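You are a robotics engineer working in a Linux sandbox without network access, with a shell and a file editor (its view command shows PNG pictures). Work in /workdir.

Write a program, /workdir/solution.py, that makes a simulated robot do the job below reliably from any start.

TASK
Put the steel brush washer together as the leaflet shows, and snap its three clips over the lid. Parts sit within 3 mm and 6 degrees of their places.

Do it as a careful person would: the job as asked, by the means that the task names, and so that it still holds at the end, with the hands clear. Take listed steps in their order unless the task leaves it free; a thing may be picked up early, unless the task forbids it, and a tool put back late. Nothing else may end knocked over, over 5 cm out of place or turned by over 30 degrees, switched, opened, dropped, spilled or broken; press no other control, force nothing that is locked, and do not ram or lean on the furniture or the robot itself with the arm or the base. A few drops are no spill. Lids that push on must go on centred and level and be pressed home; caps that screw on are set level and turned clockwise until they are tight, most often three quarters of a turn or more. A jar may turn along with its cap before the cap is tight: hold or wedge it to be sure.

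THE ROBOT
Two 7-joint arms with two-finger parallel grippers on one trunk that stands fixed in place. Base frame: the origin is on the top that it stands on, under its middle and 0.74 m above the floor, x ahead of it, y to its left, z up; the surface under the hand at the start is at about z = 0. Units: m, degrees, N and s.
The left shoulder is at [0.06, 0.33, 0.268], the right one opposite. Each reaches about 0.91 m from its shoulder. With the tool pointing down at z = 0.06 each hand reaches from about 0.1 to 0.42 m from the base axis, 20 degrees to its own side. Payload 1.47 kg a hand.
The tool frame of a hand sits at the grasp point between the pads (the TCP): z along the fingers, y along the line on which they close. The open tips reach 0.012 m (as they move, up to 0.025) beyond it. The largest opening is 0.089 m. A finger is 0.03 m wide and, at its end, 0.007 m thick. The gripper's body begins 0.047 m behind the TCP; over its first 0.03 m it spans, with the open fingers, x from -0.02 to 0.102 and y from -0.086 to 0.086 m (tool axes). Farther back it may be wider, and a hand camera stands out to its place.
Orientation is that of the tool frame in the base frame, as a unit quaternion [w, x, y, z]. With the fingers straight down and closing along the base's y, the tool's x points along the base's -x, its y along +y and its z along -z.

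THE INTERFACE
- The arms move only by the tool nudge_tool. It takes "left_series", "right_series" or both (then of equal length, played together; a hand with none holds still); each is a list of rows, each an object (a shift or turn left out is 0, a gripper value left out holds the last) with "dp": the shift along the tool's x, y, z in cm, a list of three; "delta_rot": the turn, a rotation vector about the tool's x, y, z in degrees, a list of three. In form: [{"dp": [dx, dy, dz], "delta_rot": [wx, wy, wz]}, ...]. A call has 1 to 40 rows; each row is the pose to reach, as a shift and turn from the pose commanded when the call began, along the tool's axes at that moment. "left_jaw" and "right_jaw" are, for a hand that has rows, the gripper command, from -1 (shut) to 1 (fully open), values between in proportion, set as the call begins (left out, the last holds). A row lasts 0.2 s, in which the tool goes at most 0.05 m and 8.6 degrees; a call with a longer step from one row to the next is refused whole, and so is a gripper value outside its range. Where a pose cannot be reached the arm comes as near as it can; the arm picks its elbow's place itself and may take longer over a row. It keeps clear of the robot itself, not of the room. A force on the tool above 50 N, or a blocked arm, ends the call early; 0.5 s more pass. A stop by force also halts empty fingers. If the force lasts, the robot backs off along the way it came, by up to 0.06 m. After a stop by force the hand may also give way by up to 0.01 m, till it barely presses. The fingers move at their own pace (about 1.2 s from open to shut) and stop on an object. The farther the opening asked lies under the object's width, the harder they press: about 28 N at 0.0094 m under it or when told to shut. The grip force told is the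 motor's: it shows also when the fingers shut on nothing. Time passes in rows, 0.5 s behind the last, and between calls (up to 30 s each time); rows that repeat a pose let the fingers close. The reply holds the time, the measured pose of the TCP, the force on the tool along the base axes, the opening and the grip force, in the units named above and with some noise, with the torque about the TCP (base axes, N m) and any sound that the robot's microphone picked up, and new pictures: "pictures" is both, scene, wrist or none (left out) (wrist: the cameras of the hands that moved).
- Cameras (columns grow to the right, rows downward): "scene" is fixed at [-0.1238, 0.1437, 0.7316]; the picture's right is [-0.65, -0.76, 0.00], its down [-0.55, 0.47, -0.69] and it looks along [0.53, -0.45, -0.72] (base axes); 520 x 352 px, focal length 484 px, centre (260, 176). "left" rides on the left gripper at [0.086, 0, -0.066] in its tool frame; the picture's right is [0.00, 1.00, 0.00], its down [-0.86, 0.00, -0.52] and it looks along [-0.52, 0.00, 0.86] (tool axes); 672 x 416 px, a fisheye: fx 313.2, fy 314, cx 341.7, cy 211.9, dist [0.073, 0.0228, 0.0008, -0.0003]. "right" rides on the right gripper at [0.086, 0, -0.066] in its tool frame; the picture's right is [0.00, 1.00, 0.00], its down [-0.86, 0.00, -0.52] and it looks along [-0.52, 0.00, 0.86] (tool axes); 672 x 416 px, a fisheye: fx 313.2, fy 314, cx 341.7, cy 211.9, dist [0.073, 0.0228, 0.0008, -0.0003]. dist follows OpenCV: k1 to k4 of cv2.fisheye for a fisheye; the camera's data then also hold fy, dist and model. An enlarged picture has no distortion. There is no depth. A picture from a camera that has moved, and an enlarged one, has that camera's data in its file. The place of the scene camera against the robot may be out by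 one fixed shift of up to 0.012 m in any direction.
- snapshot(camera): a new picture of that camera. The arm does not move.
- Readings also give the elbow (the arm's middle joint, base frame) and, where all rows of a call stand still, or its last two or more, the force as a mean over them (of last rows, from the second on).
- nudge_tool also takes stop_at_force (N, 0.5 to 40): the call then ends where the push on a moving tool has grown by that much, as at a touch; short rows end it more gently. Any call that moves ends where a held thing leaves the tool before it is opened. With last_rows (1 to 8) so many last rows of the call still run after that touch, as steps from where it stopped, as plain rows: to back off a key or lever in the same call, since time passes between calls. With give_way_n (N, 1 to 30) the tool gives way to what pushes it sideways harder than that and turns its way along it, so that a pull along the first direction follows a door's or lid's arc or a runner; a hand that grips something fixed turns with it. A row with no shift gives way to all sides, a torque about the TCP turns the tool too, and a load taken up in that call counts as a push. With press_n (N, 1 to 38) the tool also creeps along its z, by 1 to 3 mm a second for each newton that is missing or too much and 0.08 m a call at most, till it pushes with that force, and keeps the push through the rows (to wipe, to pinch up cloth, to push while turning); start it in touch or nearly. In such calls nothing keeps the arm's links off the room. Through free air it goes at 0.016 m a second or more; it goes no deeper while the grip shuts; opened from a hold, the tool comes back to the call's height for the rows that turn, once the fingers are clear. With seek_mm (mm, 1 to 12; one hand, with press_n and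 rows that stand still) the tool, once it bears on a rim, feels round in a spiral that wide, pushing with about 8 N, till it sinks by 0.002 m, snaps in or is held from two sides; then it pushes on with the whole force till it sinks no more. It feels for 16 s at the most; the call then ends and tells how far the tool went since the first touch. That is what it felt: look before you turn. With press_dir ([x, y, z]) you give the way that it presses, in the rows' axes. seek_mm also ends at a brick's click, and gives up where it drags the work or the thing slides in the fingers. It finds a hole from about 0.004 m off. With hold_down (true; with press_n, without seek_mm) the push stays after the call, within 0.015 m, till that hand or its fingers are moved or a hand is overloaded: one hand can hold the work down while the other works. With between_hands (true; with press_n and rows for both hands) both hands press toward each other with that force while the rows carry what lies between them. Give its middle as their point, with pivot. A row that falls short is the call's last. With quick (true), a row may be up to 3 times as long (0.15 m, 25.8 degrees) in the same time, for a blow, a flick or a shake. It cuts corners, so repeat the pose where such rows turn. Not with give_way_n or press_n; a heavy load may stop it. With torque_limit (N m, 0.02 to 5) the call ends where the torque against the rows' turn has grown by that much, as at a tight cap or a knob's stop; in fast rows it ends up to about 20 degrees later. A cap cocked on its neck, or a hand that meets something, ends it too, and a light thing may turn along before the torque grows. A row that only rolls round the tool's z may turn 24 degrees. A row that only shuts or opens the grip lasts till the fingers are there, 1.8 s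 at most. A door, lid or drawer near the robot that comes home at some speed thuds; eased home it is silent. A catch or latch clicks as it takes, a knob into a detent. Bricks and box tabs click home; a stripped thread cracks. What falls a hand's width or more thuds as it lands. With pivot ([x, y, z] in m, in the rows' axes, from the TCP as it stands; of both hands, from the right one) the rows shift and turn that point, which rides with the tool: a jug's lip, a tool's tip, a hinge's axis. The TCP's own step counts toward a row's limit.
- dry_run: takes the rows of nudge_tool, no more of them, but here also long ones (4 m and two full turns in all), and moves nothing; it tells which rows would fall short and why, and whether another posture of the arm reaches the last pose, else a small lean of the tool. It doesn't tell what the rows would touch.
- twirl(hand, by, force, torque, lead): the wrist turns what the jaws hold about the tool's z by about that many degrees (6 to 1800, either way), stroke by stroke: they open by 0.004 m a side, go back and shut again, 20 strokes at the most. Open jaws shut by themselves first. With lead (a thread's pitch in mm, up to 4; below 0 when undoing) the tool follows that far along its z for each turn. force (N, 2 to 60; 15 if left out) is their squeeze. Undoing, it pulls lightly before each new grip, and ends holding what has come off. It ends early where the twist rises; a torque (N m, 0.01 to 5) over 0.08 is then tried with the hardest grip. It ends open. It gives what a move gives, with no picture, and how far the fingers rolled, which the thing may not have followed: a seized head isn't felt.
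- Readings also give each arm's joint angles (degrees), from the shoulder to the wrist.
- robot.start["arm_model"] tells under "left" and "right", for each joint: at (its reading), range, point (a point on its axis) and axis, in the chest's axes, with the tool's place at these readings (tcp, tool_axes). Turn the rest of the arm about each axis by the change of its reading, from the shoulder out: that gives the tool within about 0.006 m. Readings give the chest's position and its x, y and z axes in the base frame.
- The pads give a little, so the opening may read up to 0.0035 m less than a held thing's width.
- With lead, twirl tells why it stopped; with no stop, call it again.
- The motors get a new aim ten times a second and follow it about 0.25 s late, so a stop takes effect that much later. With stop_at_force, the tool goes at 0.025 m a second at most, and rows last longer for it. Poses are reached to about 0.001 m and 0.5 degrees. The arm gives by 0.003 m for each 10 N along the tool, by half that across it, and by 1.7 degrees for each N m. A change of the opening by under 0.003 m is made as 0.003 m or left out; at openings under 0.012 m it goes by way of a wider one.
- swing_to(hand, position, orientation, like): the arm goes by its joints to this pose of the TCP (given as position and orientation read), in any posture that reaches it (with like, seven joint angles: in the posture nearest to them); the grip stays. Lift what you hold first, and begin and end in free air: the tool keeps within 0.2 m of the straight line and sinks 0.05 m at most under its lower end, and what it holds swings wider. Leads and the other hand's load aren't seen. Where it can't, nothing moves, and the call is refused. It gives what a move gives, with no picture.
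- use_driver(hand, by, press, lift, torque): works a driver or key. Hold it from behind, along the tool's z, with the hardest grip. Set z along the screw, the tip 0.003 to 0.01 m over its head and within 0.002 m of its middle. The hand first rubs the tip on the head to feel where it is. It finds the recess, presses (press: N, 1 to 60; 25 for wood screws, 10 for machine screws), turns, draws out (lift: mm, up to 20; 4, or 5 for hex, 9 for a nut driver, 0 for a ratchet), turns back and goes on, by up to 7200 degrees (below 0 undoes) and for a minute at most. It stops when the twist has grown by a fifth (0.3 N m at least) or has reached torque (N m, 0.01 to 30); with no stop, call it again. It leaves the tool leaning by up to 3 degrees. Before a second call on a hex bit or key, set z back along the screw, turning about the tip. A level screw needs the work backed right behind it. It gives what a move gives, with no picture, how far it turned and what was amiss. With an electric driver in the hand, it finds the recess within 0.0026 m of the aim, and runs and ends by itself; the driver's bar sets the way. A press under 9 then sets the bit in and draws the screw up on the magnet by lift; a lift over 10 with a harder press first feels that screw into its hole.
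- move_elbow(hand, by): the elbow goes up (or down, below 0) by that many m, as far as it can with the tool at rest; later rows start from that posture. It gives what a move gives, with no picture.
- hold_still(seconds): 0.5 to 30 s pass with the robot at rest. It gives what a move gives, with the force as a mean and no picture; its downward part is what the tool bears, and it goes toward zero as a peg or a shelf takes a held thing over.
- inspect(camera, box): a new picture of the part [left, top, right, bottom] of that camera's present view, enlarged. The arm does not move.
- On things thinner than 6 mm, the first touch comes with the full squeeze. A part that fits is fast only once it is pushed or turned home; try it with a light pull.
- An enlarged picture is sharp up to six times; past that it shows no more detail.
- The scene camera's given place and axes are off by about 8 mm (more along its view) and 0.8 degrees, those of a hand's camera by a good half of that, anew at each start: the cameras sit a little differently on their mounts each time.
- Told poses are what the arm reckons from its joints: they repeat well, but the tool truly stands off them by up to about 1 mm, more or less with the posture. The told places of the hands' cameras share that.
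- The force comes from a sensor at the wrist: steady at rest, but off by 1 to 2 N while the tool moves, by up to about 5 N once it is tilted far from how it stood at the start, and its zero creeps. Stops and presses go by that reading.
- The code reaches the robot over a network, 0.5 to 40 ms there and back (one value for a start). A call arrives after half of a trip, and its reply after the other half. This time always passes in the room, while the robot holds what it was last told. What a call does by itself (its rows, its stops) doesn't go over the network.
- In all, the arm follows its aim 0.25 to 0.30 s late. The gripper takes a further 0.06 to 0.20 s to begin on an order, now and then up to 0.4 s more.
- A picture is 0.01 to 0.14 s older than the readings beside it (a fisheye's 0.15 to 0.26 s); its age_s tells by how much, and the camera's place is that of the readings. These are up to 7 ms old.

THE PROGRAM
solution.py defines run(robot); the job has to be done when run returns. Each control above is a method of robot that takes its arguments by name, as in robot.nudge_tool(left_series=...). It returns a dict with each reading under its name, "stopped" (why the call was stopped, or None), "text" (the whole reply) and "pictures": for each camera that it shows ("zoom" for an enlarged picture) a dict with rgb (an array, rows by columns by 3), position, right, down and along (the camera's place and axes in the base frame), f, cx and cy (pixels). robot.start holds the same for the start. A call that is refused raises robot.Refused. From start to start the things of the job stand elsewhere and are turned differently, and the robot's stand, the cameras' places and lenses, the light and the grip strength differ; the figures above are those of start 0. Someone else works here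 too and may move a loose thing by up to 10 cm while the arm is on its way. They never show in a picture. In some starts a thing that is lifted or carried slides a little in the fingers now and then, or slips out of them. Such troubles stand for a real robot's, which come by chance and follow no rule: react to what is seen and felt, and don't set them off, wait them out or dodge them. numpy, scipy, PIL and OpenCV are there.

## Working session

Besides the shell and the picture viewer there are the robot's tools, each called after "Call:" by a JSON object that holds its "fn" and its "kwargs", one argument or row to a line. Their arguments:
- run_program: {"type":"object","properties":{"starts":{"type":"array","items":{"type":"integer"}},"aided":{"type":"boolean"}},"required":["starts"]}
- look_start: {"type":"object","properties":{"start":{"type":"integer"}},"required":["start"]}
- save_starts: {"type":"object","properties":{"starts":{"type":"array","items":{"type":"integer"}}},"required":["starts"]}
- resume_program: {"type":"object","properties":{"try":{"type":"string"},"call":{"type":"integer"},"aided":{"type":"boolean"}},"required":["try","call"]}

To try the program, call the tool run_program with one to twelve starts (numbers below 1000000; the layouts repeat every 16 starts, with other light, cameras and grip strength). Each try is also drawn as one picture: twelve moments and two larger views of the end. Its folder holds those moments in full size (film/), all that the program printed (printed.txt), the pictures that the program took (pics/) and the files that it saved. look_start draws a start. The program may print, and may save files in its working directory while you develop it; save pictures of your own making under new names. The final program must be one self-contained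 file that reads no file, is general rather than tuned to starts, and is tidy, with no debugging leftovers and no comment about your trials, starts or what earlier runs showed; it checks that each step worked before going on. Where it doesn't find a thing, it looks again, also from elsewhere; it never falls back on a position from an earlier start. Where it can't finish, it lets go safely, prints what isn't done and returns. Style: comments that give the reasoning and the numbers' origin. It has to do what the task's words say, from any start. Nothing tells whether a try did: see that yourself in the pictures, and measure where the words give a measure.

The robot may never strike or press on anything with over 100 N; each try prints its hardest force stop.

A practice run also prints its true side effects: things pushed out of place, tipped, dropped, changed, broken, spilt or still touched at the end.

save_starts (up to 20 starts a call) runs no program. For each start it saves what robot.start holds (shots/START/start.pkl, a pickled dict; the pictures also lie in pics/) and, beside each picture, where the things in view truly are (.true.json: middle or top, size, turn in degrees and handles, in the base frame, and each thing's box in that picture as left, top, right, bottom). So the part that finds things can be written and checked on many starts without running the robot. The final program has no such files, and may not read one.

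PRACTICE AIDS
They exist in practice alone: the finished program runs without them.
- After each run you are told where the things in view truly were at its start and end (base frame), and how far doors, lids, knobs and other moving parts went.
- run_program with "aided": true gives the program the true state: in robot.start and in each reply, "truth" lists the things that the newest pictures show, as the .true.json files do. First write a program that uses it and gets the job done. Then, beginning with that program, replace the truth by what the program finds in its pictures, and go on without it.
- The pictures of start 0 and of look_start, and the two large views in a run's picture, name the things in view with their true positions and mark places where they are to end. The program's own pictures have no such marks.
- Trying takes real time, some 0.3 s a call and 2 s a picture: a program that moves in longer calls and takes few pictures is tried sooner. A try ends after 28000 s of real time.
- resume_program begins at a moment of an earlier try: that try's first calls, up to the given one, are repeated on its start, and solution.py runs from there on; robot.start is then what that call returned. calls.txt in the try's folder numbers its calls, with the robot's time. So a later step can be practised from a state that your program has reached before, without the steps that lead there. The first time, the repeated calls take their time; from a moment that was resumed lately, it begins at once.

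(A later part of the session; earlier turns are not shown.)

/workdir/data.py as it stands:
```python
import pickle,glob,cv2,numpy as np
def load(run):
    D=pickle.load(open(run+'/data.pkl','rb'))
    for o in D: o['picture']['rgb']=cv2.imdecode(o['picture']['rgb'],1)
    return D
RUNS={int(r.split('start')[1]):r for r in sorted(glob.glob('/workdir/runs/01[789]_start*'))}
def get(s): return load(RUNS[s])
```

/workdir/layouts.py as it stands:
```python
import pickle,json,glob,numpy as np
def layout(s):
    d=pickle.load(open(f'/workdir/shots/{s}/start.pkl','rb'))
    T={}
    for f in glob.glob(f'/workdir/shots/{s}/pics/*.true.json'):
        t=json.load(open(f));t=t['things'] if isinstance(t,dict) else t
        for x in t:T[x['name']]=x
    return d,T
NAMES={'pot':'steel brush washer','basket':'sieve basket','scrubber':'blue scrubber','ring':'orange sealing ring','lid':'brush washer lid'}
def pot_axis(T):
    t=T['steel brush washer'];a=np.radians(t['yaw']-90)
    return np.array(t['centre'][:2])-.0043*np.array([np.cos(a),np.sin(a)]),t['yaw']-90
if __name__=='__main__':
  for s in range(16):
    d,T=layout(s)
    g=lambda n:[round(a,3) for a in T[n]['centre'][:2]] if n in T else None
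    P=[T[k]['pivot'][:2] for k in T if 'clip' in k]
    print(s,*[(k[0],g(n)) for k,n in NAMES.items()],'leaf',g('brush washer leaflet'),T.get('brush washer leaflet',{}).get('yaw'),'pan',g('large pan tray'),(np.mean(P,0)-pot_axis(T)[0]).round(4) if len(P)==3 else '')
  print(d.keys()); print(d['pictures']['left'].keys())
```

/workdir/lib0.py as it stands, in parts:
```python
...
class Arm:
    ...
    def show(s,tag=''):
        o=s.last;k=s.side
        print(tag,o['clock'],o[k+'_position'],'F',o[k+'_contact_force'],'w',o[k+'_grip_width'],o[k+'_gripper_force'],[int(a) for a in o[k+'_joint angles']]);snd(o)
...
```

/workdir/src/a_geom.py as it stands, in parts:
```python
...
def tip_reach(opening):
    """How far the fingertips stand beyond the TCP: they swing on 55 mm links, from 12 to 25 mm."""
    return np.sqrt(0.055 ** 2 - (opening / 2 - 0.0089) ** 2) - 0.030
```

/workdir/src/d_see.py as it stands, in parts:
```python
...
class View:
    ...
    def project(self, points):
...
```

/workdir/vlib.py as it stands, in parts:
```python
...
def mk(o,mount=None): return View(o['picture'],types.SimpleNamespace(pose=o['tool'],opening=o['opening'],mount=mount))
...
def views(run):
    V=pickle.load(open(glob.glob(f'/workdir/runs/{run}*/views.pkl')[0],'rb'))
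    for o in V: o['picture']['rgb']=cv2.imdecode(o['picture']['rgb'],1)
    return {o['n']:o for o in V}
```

```bash
cd /workdir && sed -n 331,800p src/f_job.py
```

```text
    def holding_at(self, arm, foot):
        """The tool's pose that holds the part upright with its foot at this point."""
        return compose((foot, uprighting(arm.R @ arm.grip[1]) @ arm.R @ arm.grip[1]), inverse(arm.grip))

    def look_over_pot(self, arm):
        """Measure part and pot in one picture, so that the camera's and the arm's errors cancel."""
        shape = washer(self.inside)
        for _ in range(3):
            view = arm.view(self.pot + UP * (RIM + CARRY + arm.load.shape.rims[0, 1] - 0.03) / 2, 0.075)
            held = [(arm.load.shape, self.look_in_hand(arm, view))]
            try:
                return self.look(arm, shape, view, held)
            except Lost:
                # Someone has moved it: look about from higher up, and follow it if the arm can.
                arm.shift(UP * 0.08)
                leads = self.leads(shape, [arm.view()], around=self.pot)
                if not leads:
                    raise
                self.place['pot'] = leads[0], LEVEL
                self.follow_pot(arm)
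        raise Lost(shape)

    def follow_pot(self, arm):
        self.furnish()
        routes = [Route([arm.pose, *seating_poses(arm.load, self.pot, about('z', turn) @ arm.R)], abs(turn) / 200)
                  for turn in range(-120, 121, 20)]
        for plan in plans(self.room, arm.side, routes, arm.q, self.arms[OTHER[arm.side]].balls(), stay=True)[:1]:
            return arm.move(plan.route.poses[1])
        raise Stuck('the pot has been moved out of this arm\'s way')

    def seat(self, arm, part):
        """Lower the part into the pot; the closest fit, the ring's, leaves 0.7 mm all round."""
        nudge = np.zeros(3)
        for _ in range(5):
            for _ in range(3):
                self.look_over_pot(arm)
                pot = self.place['pot'][0]
                over = self.holding_at(arm, pot + nudge + UP * CARRY)
                near = np.linalg.norm(over[0] - arm.p) < 3 * MM and tilt(arm.R @ arm.grip[1]) < 2
                arm.move(over)
                if near:
                    break
            arm.move(raised(over, RIM + 0.004 - CARRY), pace=0.005, touch=TOUCH)
            arm.reach(raised(over, RIM + 0.003 - CARRY))
            # Slowly while it enters and lands, as the arm takes a quarter of a second to stop.
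            before = arm.moment
            stages = [(RIM - 0.014, 0.0015), (part.seat + 0.005, 0.004), (part.seat - 0.003, 0.0015)]
            for height, pace in stages if part.seat < 0.05 else stages[2:]:
                if arm.move(raised(over, height - CARRY), pace=pace, touch=TOUCH):
                    break
            if compose(arm.pose, arm.grip)[0][2] < pot[2] + part.seat + 2.5 * MM:
                return
            # It stands on an edge. The torque about its axis tells on which side: move away from that.
            lever = np.cross(UP, arm.moment - before) / max(arm.force[2], 1) + arm.p - pot
            nudge -= 0.5 * MM * unit(lever * [1, 1, 0])
            arm.move(over, pace=0.01)
        raise Stuck(f'the {part.shape.name} does not go in')

    def release(self, arm):
        arm.jaws(arm.load.loose)
        arm.loose, arm.load = arm.load.loose, None
        arm.shift(UP * 0.025, pace=0.008)

    def check_seated(self, arm, part):
        """See that the part sits well within the 3 mm and 6 degrees that the task allows."""
        shape, before = part.shape, washer(self.inside)
        view = arm.view(self.pot + UP * 0.05, 0.055)
        self.look(arm, washer(self.inside + [part]), view)
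        pot = self.place['pot']
        around = [(before, pot)]
        guess = search(shape, raised(pot, part.seat), view, 4 * MM, 5 * MM, around)
        pose, share = fit(shape, guess, [view], [3 * MM, 3 * MM, 3 * MM, 2], around)
        off = pose[0] - pot[0] - UP * part.seat
        if share < SEEN or abs(off[2]) > 2.5 * MM or np.linalg.norm(off[:2]) > 2.8 * MM or tilt(pose[1]) > 4:
            self.place[shape.name] = pose
            raise Stuck(f'the {shape.name} does not sit in its place')
        self.inside.append(part)
        del self.place[shape.name]

    def put_in(self, part):
        for shape in (washer(self.inside), part.shape):
            if shape.name not in self.place:
                raise Lost(shape)
        arm, route = self.visit(lambda side: carry_routes(side, part, self.place[part.shape.name], self.pot))
        self.take(arm, part, route.poses[0][1])
        arm.move(*route.poses[4:7])
        self.seat(arm, part)
        self.release(arm)
        arm.move(raised(arm.pose, 0.02), look_pose(self.pot, arm.R))
        self.check_seated(arm, part)

    # -------------------------------------------------------------- the clips

    def lift_clip(self, k):
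        """Turn the clip up by one stroke of the wrist."""
        arm, route = self.visit(clip_routes(self.pot, self.clips[0][k], self.clips[1][k]))
        planned = self.clips[1][k]
        self.look_at_clips(arm)
        heading, angle = self.clips[0][k], self.clips[1][k]
        if abs(angle - planned) > 10:
            return
        spin, middle, sweep = route.choice
        grasp = clip_grasp(self.pot, heading, angle, spin, middle + sweep / 2)
        arm.loose = 0.03
        arm.jaws(arm.loose)
        arm.move(raised(grasp, 0.045))
        if arm.move(grasp, pace=0.005, touch=TOUCH):
            raise Stuck('the fingers met something over a clip')
        arm.reach(grasp)
        arm.jaws(0.012)
        if abs(arm.opening - CLIP_WIDTH) > 2.5 * MM:
            raise Stuck('the clip is not between the fingers')
        start = arm.pose
        arm.move(*(turn_about_hinge(start, self.pot, heading, a) for a in np.linspace(0, sweep, 12)[1:]))
        # The pads give, so the clip lags by about a twentieth of the turn.
        self.clips[1][k] = max(angle - 0.95 * sweep, 7)
        arm.jaws(arm.loose)
        arm.move(raised(arm.pose, 0.04), look_pose(self.pot, route.poses[0][1]))
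        self.look_at_clips(arm)

    def squeeze_plans(self, heading):
        """Pairs of plans for the hand at the clip and the hand across the pot, best first."""
        self.furnish()
        pairs = []
        for side in SIDES:
            pushing, backing = (plans(self.room, s, paddle_routes(self.pot, h, spot), self.arms[s].q)
                                for s, h, spot in ((side, heading, PUSHER), (OTHER[side], heading + 180, BACKER)))
            if not backing:
                continue
            postures = np.array([plan.joints[-1] for plan in backing[:150]])
            costs = np.array([plan.cost for plan in backing[:150]])
            for plan in pushing[:60]:
                gap = self.room.clearance(OTHER[side], postures, ball_centres(side, plan.joints[-1:])[0])
                cost = np.where(gap > 0, plan.cost + costs + 3 * np.maximum(1 - gap / AMPLE, 0) ** 2, np.inf)
                pairs.append((cost.min(), plan, backing[cost.argmin()]))
        pairs = sorted((pair for pair in pairs if np.isfinite(pair[0])), key=lambda pair: pair[0])
        return list({(a.side, a.route.choice, b.route.choice): (a, b) for _, a, b in pairs}.values())

    def snap_clip(self, k):
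        for pair in self.squeeze_plans(self.clips[0][k])[:5]:
            try:
                first, second = sorted(pair, key=lambda plan: self.arms[plan.side].p[2])
                self.park(second.side)
                if self.begin(first) and self.begin(second):
                    break
            except Stuck as trouble:
                print(f'Trying another way: {trouble}')
        else:
            raise Stuck('the hands cannot get to both sides of the pot')
        arms, heading = [self.arms[plan.side] for plan in pair], self.clips[0][k]
        ready = []
        for arm, plan, turn, spot in zip(arms, pair, (0, 180), (PUSHER, BACKER)):
            arm.loose = 0
            arm.jaws(0)
            self.look(arm, washer(self.inside))
            ready.append(paddle_pose(self.pot, heading + turn, spot, 0.012, *plan.route.choice))
        for arm, pose in zip(arms, ready):
            arm.move(raised(pose, 0.03))
            if arm.move(pose, pace=0.005, touch=TOUCH):
                raise Stuck('the fingers met something beside the pot')
            arm.reach(pose)
        self.squeeze(arms, -slant(heading))
        self.clips[1][k] = 0 if self.clicked else 7
        for arm in arms:
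            arm.shift(UP * 0.05)

    def squeeze(self, arms, inward):
        """Move both hands in alike, so that the pot stays between them, till the catch clicks."""
        def both(step):
            rows = {f'{arm.side}_series': arm.series([(arm.p + way * inward * step * s, arm.R) for s in (0.5, 1, 1)])
                    for arm, way in zip(arms, (1, -1))}
            reply = self.robot.nudge_tool(**rows)
            for arm in arms:
                arm.read(reply)
            return reply

        # The hands stand 12 mm off. From there on each yields by 0.7 mm a newton, and a catch takes up to 35 N.
        gone, self.clicked = 0.0, False
        for step in [0.012] + [0.002] * 20:
            reply = both(step)
            gone += step
            self.clicked = 'click' in reply['text']
            if self.clicked or reply['stopped'] or max(abs(arm.force @ inward) for arm in arms) > 44:
                break
        both(-gone / 2)
        both(-gone / 2)

    def close_clips(self):
        """Do the next thing that the clips need; tells if all are shut."""
        angles = self.clips[1]
        if angles.max() > NEARLY_SHUT:
            # Finish one clip before the next, which saves swinging round the pot.
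            self.lift_clip(np.where(angles > NEARLY_SHUT, angles, np.inf).argmin())
        elif angles.max() > SHUT:
            self.snap_clip(angles.argmax())
            self.look_at_clips(self.visit(look_routes(self.pot))[0])

    # -------------------------------------------------------------- the whole

    def let_go(self):
        """Set down what a hand holds where it came from, and take the hands up out of the work."""
        for arm in self.arms.values():
            if arm.load:
                foot = self.place[arm.load.shape.name][0]
                try:
                    arm.move(raised(arm.pose, max(CARRY - compose(arm.pose, arm.grip)[0][2], 0)))
                    arm.move(self.holding_at(arm, np.r_[foot[:2], CARRY]))
                    arm.move(self.holding_at(arm, foot - UP * 2 * MM), pace=0.003, touch=TOUCH)
                except Stuck as trouble:
                    print(f'While setting it down: {trouble}')
                self.release(arm)
            if arm.p[2] < LOOK - 0.005:
                arm.jaws(arm.loose)
                arm.shift(UP * (LOOK - arm.p[2]), pace=0.015)

    def next_step(self):
        """Do the next thing that is to be done; tells if there was any."""
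        unset = [side for side in SIDES if self.arms[side].mount is None]
        if not self.place:
            self.get_ready()
        elif 'pot' not in self.place:
            raise Lost(washer(self.inside))
        elif unset:
            self.calibrate(unset[0])
        elif len(self.inside) < len(PARTS):
            self.put_in(PARTS[len(self.inside)])
            if len(self.inside) == len(PARTS):
                self.look_at_clips(self.visit(look_routes(self.pot))[0])
        elif self.clips[1].max() > SHUT:
            self.close_clips()
        else:
            return False
        return True

    def work(self):
        setbacks, lost = 0, None
        # The job takes about 20 steps when all goes well.
        for _ in range(70):
            try:
                if lost:
                    shape, lost = lost, None
                    self.locate(shape)
                if not self.next_step():
                    return
            except Stuck as trouble:
                print(f'Setback: {trouble}')
                setbacks += 1
                lost = getattr(trouble, 'shape', None)
                self.let_go()
                if setbacks > 14:
                    return


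def run(robot):
    job = Job(robot)
    try:
        job.work()
        for side in SIDES:
            job.park(side)
    except Stuck as trouble:
        print(f'Stopped: {trouble}')
    left = [f'the {part.shape.name} is not in' for part in PARTS[len(job.inside):]]
    left += [f'a clip is open by {angle:.0f} degrees' for angle in job.clips[1] if angle > SHUT]
    print('Not done: ' + '; '.join(left) if left else 'Done: the washer is together and its three clips are shut.')
```

```bash
cd /workdir && ls runs | tail -5 && ls runs/020_start2 | head -30 && head -120 runs/020_start2/printed.txt && cat vlib.py show.py
```

```text
019_start13
019_start14
019_start15
019_start9
020_start2
calls.txt
film
film.png
pics
printed.txt
solution.py
state_0.pkl
state_110.pkl
state_140.pkl
state_167.pkl
state_18.pkl
state_262.pkl
state_30.pkl
state_338.pkl
state_413.pkl
state_487.pkl
state_50.pkl
state_565.pkl
state_639.pkl
state_80.pkl
state_9.pkl
views.pkl
[3]  plan right cost 0.10 gap 48 [] [-58 -26  40 122   8  97 156]
[6]  plan right cost 0.22 gap 71 [] [-72 -58  62 112  43 119 162]
[9] calibrate right
[9]  plan right cost 0.12 gap 81 [] [-38 -48  76 134  50  70 150]
[14]   fit look pot r 0.85 [294.1 -54.4  -1.7] tilt 0.7 err [ 2.2  5.6 -1.7] tt 0
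[16]   fit look pot r 0.86 [289.1 -56.1  -1.5] tilt 0.6 err [-2.8  3.9 -1.5] tt 0
[18]   fit look pot r 0.84 [290.  -60.4  -1.6] tilt 0.5 err [-1.9 -0.4 -1.6] tt 0
[18]   calib [ 0.13 -0.84 -2.58] [ 0.3  -0.58 -0.26] left 0.18 [1.12 1.67 0.  ]
[18] calibrate left
[21]  plan left cost 0.14 gap 129 [] [  56    7    0  120    0   53 -144]
[26]   fit look pot l 0.80 [292.7 -56.8  -1. ] tilt 0.8 err [ 0.8  3.2 -1. ] tt 0
[28]   fit look pot l 0.79 [289.9 -56.6  -0.4] tilt 0.9 err [-2.   3.4 -0.4] tt 0
[30]   fit look pot l 0.74 [289.4 -59.9  -1. ] tilt 0.9 err [-2.5  0.1 -1. ] tt 0
[30]   calib [-0.75  2.55 -0.07] [ 0.63 -0.36 -0.22] left 0.19 [-0.37  0.99  0.  ]
[30] put_in basket
[33]  plan right cost 0.19 gap 44 [] [ 81  16  -6 113   2  51 114]
[39]   fit look basket r 0.16 [241.7 131.1   3.4] tilt 0.1 err [-167.3  458.1    3.4] tt 0
Setback: the basket is not where it was
[39] let_go
[39] locate basket
[39]  plan right cost 0.22 gap 52 [] [  88   50 -123  121   25  106  132]
[44]  plan right cost 0.18 gap 71 [] [ 108   58 -118  112   43  119  162]
[47]  plan right cost 0.11 gap 99 [] [  87   52 -100  134   56   70  156]
[50]   fit look basket r 0.78 [ 409.1 -326.6    0. ] tilt 0.9 err [0.1 0.4 0. ] tt 0
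[50] put_in basket
[50]  plan right cost 0.04 gap 46 [] [ 92  43 -98 134  49  64 144]
[55]   fit look basket r 0.75 [ 408.5 -326.9    0. ] tilt 1.4 err [-0.5  0.1  0. ] tt 0
[57]   fit look basket r 0.66 [ 408.9 -326.4   -0. ] tilt 1.2 err [-0.1  0.6 -0. ] tt 0
[65]   fit look_in_hand basket r 0.69 [ 410.8 -326.2   81.2] tilt 0.9 err [ 1.8  1.8 -1.8] tt 1
[66] seat basket
[67]   fit look_in_hand basket r 0.74 [290.4 -57.4  82.2] tilt 1.1 err [ 0.4  2.6 -0.8] tt 1
[67]   fit look pot r 0.81 [292.4 -57.8  -0.7] tilt 0.1 err [ 0.5  2.2 -0.7] tt 0
[76]   stop: stopped in row 7 (right hand): the force on the tool changed by as much as was asked; the commanded pose now lies on the row's line, as far along as t ('r', array([291.4, -59.2,  65.2]), array([-0.2,  0. , -0.2]))
[80]   fit look pot r 0.84 [293.1 -58.6  -0.2] tilt 0.0 err [ 1.3  2.3 -0.2] tt 0
[80]   fit check_seated basket r 0.89 [292.2 -59.6   6.2] tilt 0.6 err [0.2 0.4 0.2] tt 0
[80] put_in scrubber
[80]  plan right cost 0.13 gap 34 [] [ 106   51 -118  153   48   66  132]
[85]   fit look scrubber r 0.89 [ 301.4 -385.5    0.1] tilt 0.1 err [0.4 0.5 0.1] tt 0
[87]   fit look scrubber r 0.77 [ 301.4 -385.4    0.2] tilt 0.5 err [0.4 0.6 0.2] tt 0
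[95]   fit look_in_hand scrubber r 0.74 [ 302.  -385.2   82.4] tilt 1.2 err [ 1.   0.8 -0.6] tt 0
[96] seat scrubber
[97]   fit look_in_hand scrubber r 0.75 [293.5 -56.7  82.3] tilt 1.1 err [0.5 1.3 0.3] tt 0
[97]   fit look pot r 0.80 [292.8 -58.7  -0.7] tilt 0.0 err [ 1.   2.2 -0.7] tt 0
[106]   stop: stopped in row 6 (right hand): the force on the tool changed by as much as was asked; the commanded pose now lies on the row's line, as far along as t ('r', array([293.2, -59.1,  72.6]), array([ 0. , -0.1,  0.6]))
[110]   fit look pot r 0.92 [293.  -58.5  -0.1] tilt 0.0 err [ 1.2  2.3 -0.1] tt 0
[110]   fit check_seated scrubber r 0.82 [293.5 -58.5  10.3] tilt 0.2 err [-0.5  1.5  0.3] tt 0
[110] put_in ring
[111]  plan left cost 0.17 gap 70 [] [  67   29    8   94   -4   57 -144]
[117]   fit look ring l 0.94 [ 180.8 -202.    14.9] tilt 0.6 err [-1.2  0.   0.9] tt 0
[119]   fit look ring l 0.94 [ 180.9 -201.9   14.6] tilt 0.1 err [-1.1  0.1  0.6] tt 0
[127]   fit look_in_hand ring l 0.87 [ 180.6 -202.4   83.4] tilt 0.1 err [-0.4 -0.4  0.4] tt 0
[128] seat ring
[129]   fit look_in_hand ring l 0.88 [291.5 -58.6  81.8] tilt 0.4 err [-0.5 -0.6  0.8] tt 0
[129]   fit look pot l 0.62 [292.1 -60.1  -0. ] tilt 0.0 err [ 0.3  0.8 -0. ] tt 0
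[136]   stop: stopped in row 11 (left hand): the force on the tool changed by as much as was asked; the commanded pose now lies on the row's line, as far along as t ('l', array([293.1, -59.9,  86. ]), array([ 0.1, -0.5, -0.4]))
[140]   fit look pot l 0.83 [291.7 -60.2   0. ] tilt 0.0 err [-0.1  0.7  0. ] tt 0
[140]   fit check_seated ring l 0.98 [292.  -60.4  60.5] tilt 0.4 err [-1.  -0.4  0.5] tt 0
[140] put_in lid
[140]  plan left cost 0.10 gap 65 [] [  49   44    7   70   -5   67 -144]
[145]   fit look lid l 0.90 [ 394.2 -184.    -0.3] tilt 0.5 err [-0.8 -1.  -0.3] tt 0
[147]   fit look lid l 0.76 [ 394.4 -183.8    0.5] tilt 1.2 err [-0.6 -0.8  0.5] tt 0
[155]   fit look_in_hand lid l 0.56 [ 395.8 -184.9   81.7] tilt 0.7 err [ 0.8 -0.9 -0.3] tt 0
[155]   fit look_in_hand lid l 0.57 [ 395.  -184.7   81.6] tilt 3.6 err [-0.  -0.7 -0.4] tt 0
[155]   fit look_in_hand lid l 0.35 [ 396.9 -185.2   84.4] tilt 7.2 err [ 1.9 -1.2  2.4] tt 0
[155]   fit look_in_hand lid l 0.48 [ 393.  -183.5   79. ] tilt 10.7 err [-2.   0.5 -3. ] tt 0
[155]   fit look_in_hand lid l 0.46 [ 401.3 -185.8   81.7] tilt 14.7 err [ 6.3 -1.8 -0.3] tt 0
[155]   fit look_in_hand lid l 0.19 [ 393.2 -183.2   68.2] tilt 20.7 err [ -1.8   0.8 -13.8] tt 0
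[155]   fit look_in_hand lid l 0.36 [ 402.6 -185.    85.2] tilt 26.2 err [ 7.6 -1.   3.2] tt 0
Setback: the lid is not where it was
[155] let_go
[156]    heard: thud
[157] locate lid
[158]  plan right cost 0.15 gap 56 [] [  88   50 -123  121   25  106  132]
[161]  plan right cost 0.18 gap 71 [] [ 108   58 -118  112   43  119  162]
[164]  plan right cost 0.11 gap 86 [] [108  51 -95 129  56  70 144]
[167]   fit look lid r 0.88 [ 398.6 -173.1   -0.4] tilt 0.3 err [ 0.6  0.9 -0.4] tt 0
[167] put_in lid
[167]  plan right cost 0.00 gap 43 [] [108  51 -95 128  55  70 144]
[171]   fit look lid r 0.85 [ 398.5 -173.    -0.2] tilt 0.4 err [ 0.5  1.  -0.2] tt 0
[173]   fit look lid r 0.74 [ 399.  -172.5   -0.1] tilt 1.4 err [ 1.   1.5 -0.1] tt 0
[181]   fit look_in_hand lid r 0.58 [ 399.4 -172.3   82.5] tilt 0.7 err [ 1.4  0.7 -0.5] tt 0
[181]   fit look_in_hand lid r 0.54 [ 397.7 -172.9   82.7] tilt 4.8 err [-0.3  0.1 -0.3] tt 0
[181]   fit look_in_hand lid r 0.63 [ 401.8 -170.9   81.9] tilt 6.6 err [ 3.8  2.1 -1.1] tt 0
[182] seat lid
[183]   fit look_in_hand lid r 0.52 [291.1 -59.3  83.5] tilt 5.7 err [0.1 1.7 0.5] tt 0
[183]   fit look_in_hand lid r 0.55 [290.7 -59.7  82.9] tilt 1.4 err [-0.3  1.3 -0.1] tt 0
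[183]   fit look_in_hand lid r 0.46 [292.4 -58.1  84.2] tilt 11.6 err [1.4 2.9 1.2] tt 0
[183]   fit look_in_hand lid r 0.51 [290.3 -60.3  82.4] tilt 5.0 err [-0.7  0.7 -0.6] tt 0
[183]   fit look_in_hand lid r 0.34 [293.9 -57.1  86.3] tilt 20.7 err [2.9 3.9 3.3] tt 0
[183]   fit look_in_hand lid r 0.36 [289.2 -61.3  74.4] tilt 15.8 err [-1.8 -0.3 -8.6] tt 0
[183]   fit look_in_hand lid r 0.40 [292.9 -57.3  91.5] tilt 30.5 err [1.9 3.7 8.5] tt 0
Setback: the lid is not where it was
[183] let_go
[185] locate lid
[185]  plan right cost 0.15 gap 56 [] [  94   44 -124  121   21  103  138]
[188]  plan right cost 0.18 gap 71 [] [ 108   58 -118  112   43  119  162]
[191]  plan right cost 0.12 gap 43 [] [126  49 -75 103  51  70 156]
[194]   fit look lid r 0.25 [238.2 128.2   9.3] tilt 0.7 err [-54.8 188.2 -50.7] tt 0
[194]  plan right cost 0.03 gap 79 [] [112  45 -65  96  44  68 156]
[197]   fit look lid r 0.19 [301.9 129.8   8.7] tilt 0.8 err [  8.9 189.8 -51.3] tt 0
[197]  plan right cost 0.03 gap 62 [] [121  46 -71 101  47  69 156]
[200]   fit look lid r 0.20 [245.1 129.1  14.8] tilt 0.9 err [-47.9 189.1 -45.2] tt 0
[200]  plan right cost 0.08 gap 111 [] [ 89  52 -53  74  41  74 156]
[203]   fit look lid r 0.25 [367.7 158.1  -9.8] tilt 1.5 err [ 74.7 218.1 -69.8] tt 0
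[203]  plan right cost 0.07 gap 85 [] [113  38 -53  96  33  63 150]
[206]   fit look lid r 0.28 [244.2 169.   22.1] tilt 0.6 err [-48.8 229.  -37.9] tt 0
[206]  plan right cost 0.13 gap 104 [] [  93   38 -116  108   23  108  150]
[209]  plan right cost 0.33 gap 101 [] [ 102   12  -77   95   20  101 -156]
[216]  plan right cost 0.11 gap 79 [] [ 123    6  -74  131    8   47 -156]
[219]   fit look lid r 0.08 [282.6 -15.5 -17.8] tilt 0.1 err [-10.4  44.5 -77.8] tt 0
[223]  plan left cost 0.18 gap 43 [] [  77   24    2  101   -1   55 -120]
[227]   fit look lid l 0.03 [ 103.1 -220.9    7.8] tilt 0.0 err [-189.9 -160.9  -52.2] tt 0
[227]  plan left cost 0.13 gap 131 [] [  41  -25   -3  158   -2   48 -120]
[230]   fit look lid l 0.31 [238.7 127.  -16.8] tilt 0.4 err [-54.3 187.  -76.8] tt 0
[230]  plan left cost 0.86 gap 15 [] [  77   33    2   87   -2   60 -120]
[234]   fit look lid l 0.05 [ 115.9 -255.6  -12.8] tilt 0.0 err [-177.1 -195.6  -72.8] tt 0
[234]  plan left cost 0.04 gap 53 [] [  79   19    1  108    0   53 -120]
[237]   fit look lid l 0.03 [ 106.2 -202.3  -15.4] tilt 0.0 err [-186.8 -142.3  -75.4] tt 0
[239]  plan right cost 0.15 gap 46 [] [  88   35 -112  123   22   91  144]
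[242]  plan right cost 0.35 gap 51 [] [ 160   15 -129  120   21   88 -156]
import sys,time,types
exec(''.join(open(f'/workdir/src/{n}.py').read() for n in ('a_geom','b_kin','c_plan','d_see')))
import data
from layouts import NAMES,pot_axis
SH=dict(pot=POT,basket=BASKET,scrubber=SCRUBBER,ring=RING,lid=LID)
def mk(o,mount=None): return View(o['picture'],types.SimpleNamespace(pose=o['tool'],opening=o['opening'],mount=mount))
def true_foot(T,n):
    if n=='pot':
        P=[T[k]['pivot'][:2] for k in T if 'clip' in k]
        return np.r_[np.mean(P,0) if len(P)==3 else pot_axis(T)[0],0]
    t=T[NAMES[n]];return np.r_[t['centre'][:2],t['centre'][2]-SH[n].bands[:,3].max()/2]
def draw(v,items,size=None):
    im=v.rgb.copy();im[v.clear<.5]=im[v.clear<.5]//2+np.array([0,60,0],np.uint8)
    for sh,pose in items:
        p,t=sh.outline(pose,v)
        if not len(p): continue
        W=pose[0]+p@pose[1].T;f=v.match(W,t@pose[1].T,.5*MM)[2]
        for u,k in zip(v.project(W),f): cv2.circle(im,tuple((u*16).astype(int)),16,(0,255,0) if k else (255,0,0),-1,cv2.LINE_AA,4)
    return cv2.resize(im,size,interpolation=cv2.INTER_AREA) if size else im
import pickle,glob
def views(run):
    V=pickle.load(open(glob.glob(f'/workdir/runs/{run}*/views.pkl')[0],'rb'))
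    for o in V: o['picture']['rgb']=cv2.imdecode(o['picture']['rgb'],1)
    return {o['n']:o for o in V}
from vlib import *
V=views(sys.argv[1]);ims=[];S=int(sys.argv[2])
for n in map(int,sys.argv[3:]):
    o=V[abs(n)];v=mk(o,o['mount']);best={}
    for name,b,r,p,sh in o['fits']:
        if sh>best.get(name,(0,))[0]: best[name]=(sh,Shape(name,b,r,0),p)
    im=draw(v,[x[1:] for x in best.values()]) if n>0 else v.rgb.copy()
    if 'clips' in o and n>0:
        pot,h,a=o['clips'][:3]
        for hh,aa in zip(h,a):
            for y in(-.0075,.0075):
                U=np.array([v.project(on_clip(pot,hh,np.array(aa),*pt,y)) for pt in(CORNER*0,CORNER,HOOK,CORNER,TAB)]);cv2.polylines(im,[U.astype(np.int32)],False,(255,255,0),1)
    k=S/max(im.shape[:2]);im=cv2.resize(im,None,fx=k,fy=k,interpolation=cv2.INTER_AREA);c=np.zeros((S,S,3),np.uint8);c[:im.shape[0],:im.shape[1]]=im[:S,:S]
    cv2.putText(c,str(abs(n)),(8,24),0,.8,(255,255,0),2);ims.append(c)
cols=min(len(ims),max(1,1600//S))
while len(ims)%cols: ims.append(ims[0]*0)
cv2.imwrite('pics/show.png',np.vstack([np.hstack(ims[i:i+cols]) for i in range(0,len(ims),cols)])[...,::-1])
```

```bash
cd /workdir && export OMP_NUM_THREADS=1 OPENBLAS_NUM_THREADS=1 && python show.py 020 780 -155 -183 -67 -129
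```

```text
(no output)
```

View /workdir/pics/show.png

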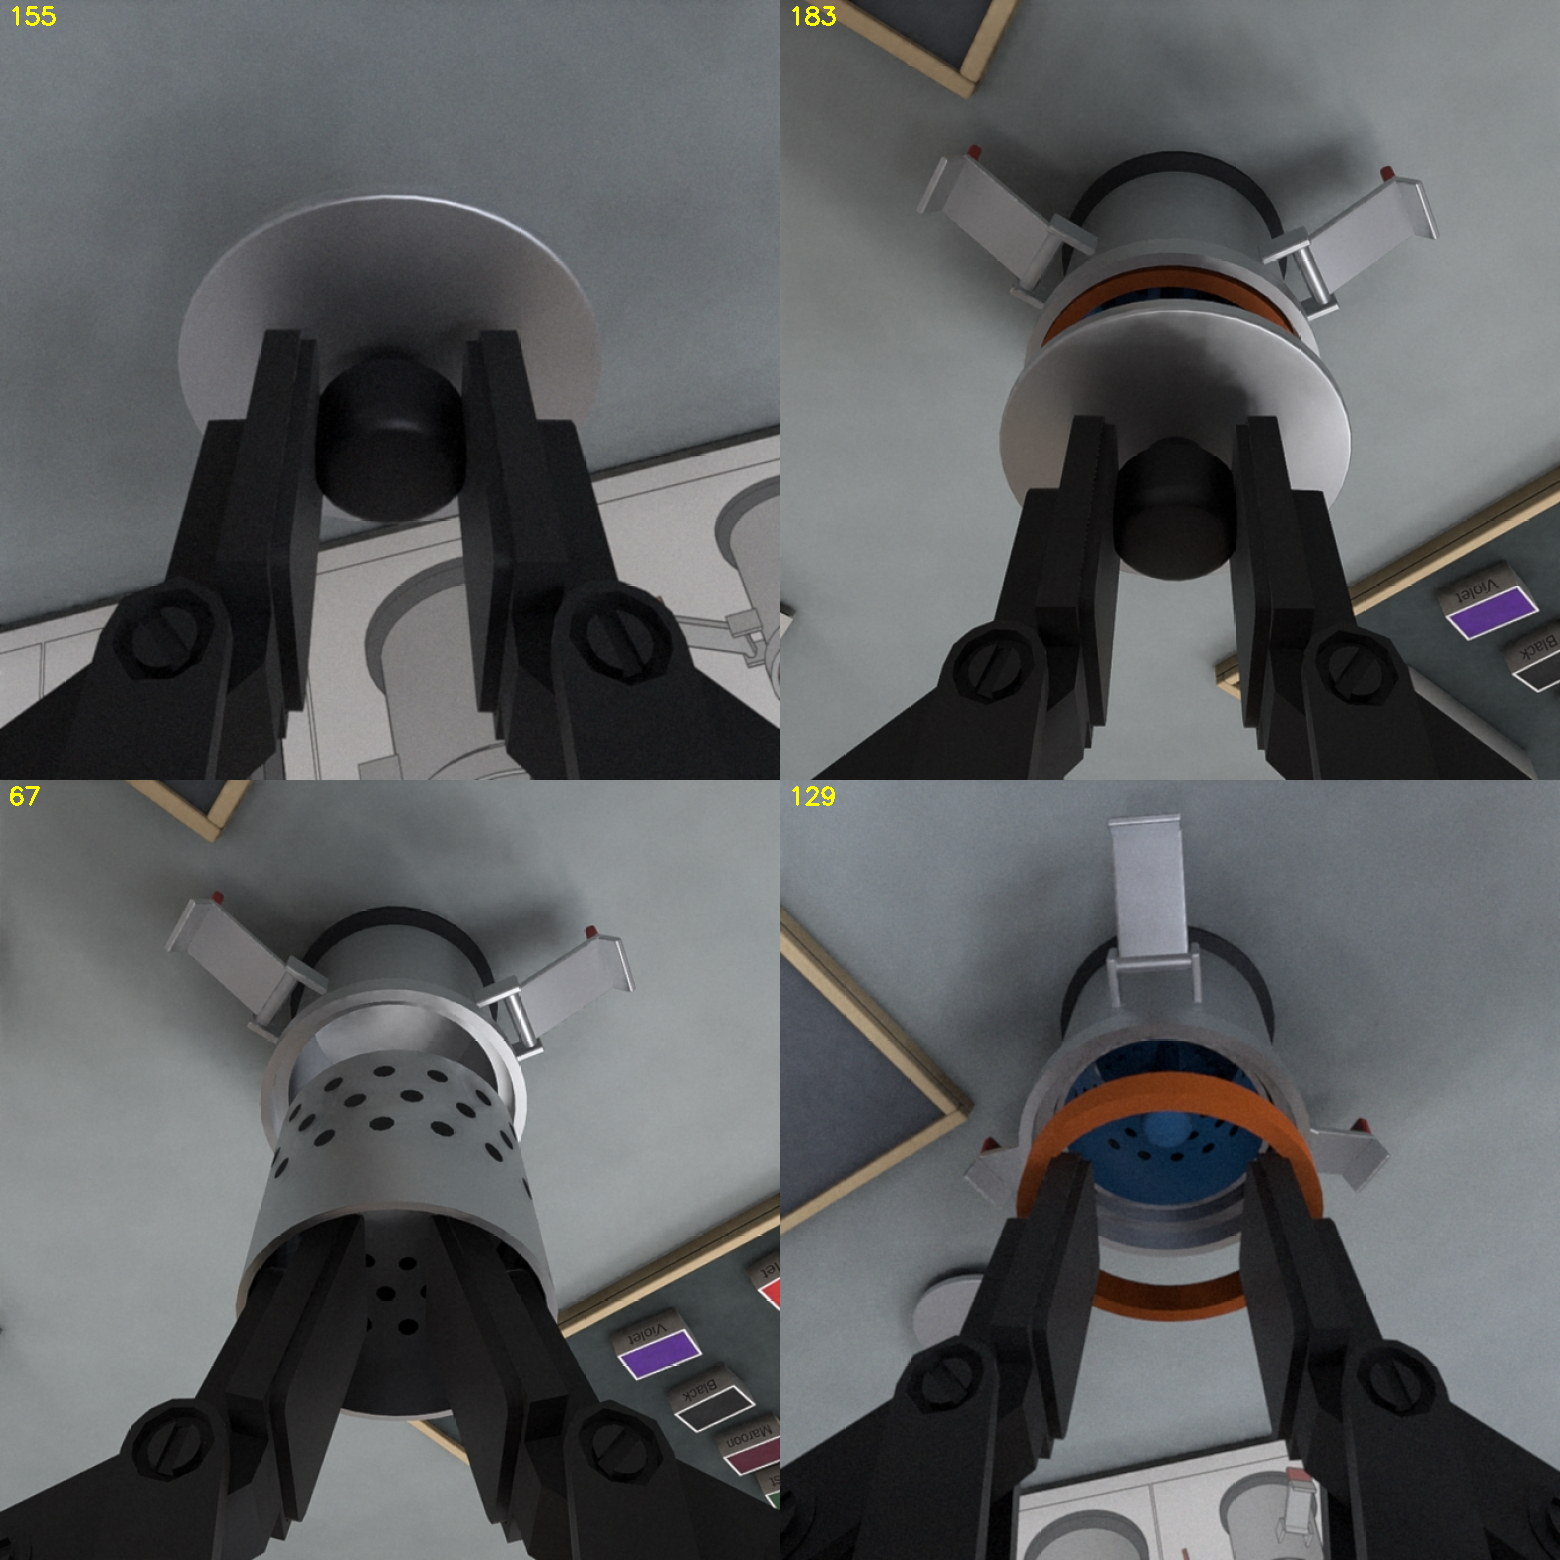

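```bash
cd /workdir && export OMP_NUM_THREADS=1 OPENBLAS_NUM_THREADS=1 && cat > fm.py <<'E'
from vlib import *
V=views('020');ims=[]
for n in (155,57,97,145):
    o=V[n];v=mk(o,o['mount']);im=(255*(v.rgb/255.)**.6).astype(np.uint8).copy()
    inner,tip=v.opening/2,tip_reach(v.opening);print(n,inner,tip)
    boxes = [((-.015, .015), (inner, inner + .007), (tip - .037, tip)),
                 ((-.0075, .0075), (inner, inner + .013), (tip - .04, tip - .007)),
                 ((-.012, .012), (inner+.002, inner + .018), (tip-.05, tip - .033))]
    for (box,c), hand in itertools.product(zip(boxes,((255,0,0),(0,255,0),(0,128,255))), (1, -1)):
        corners = np.array(list(itertools.product(*box))) * [1, hand, 1]
        uv = v.project(v.tool[0] + corners @ v.tool[1].T)
        cv2.polylines(im,[cv2.convexHull(uv.astype(np.int32))],True,c,1)
    k=780/max(im.shape[:2]);im=cv2.resize(im,None,fx=k,fy=k,interpolation=cv2.INTER_AREA);c=np.zeros((780,780,3),np.uint8);c[:im.shape[0],:im.shape[1]]=im[:780,:780];ims.append(c)
cv2.imwrite('pics/show.png',np.vstack([np.hstack(ims[:2]),np.hstack(ims[2:])])[...,::-1])
E
python fm.py
```

```text
155 0.01095 0.024961782176345045
57 0.00365 0.024748858435587495
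97 0.00635 0.024940854561974188
145 0.017 0.02440027573459532
```

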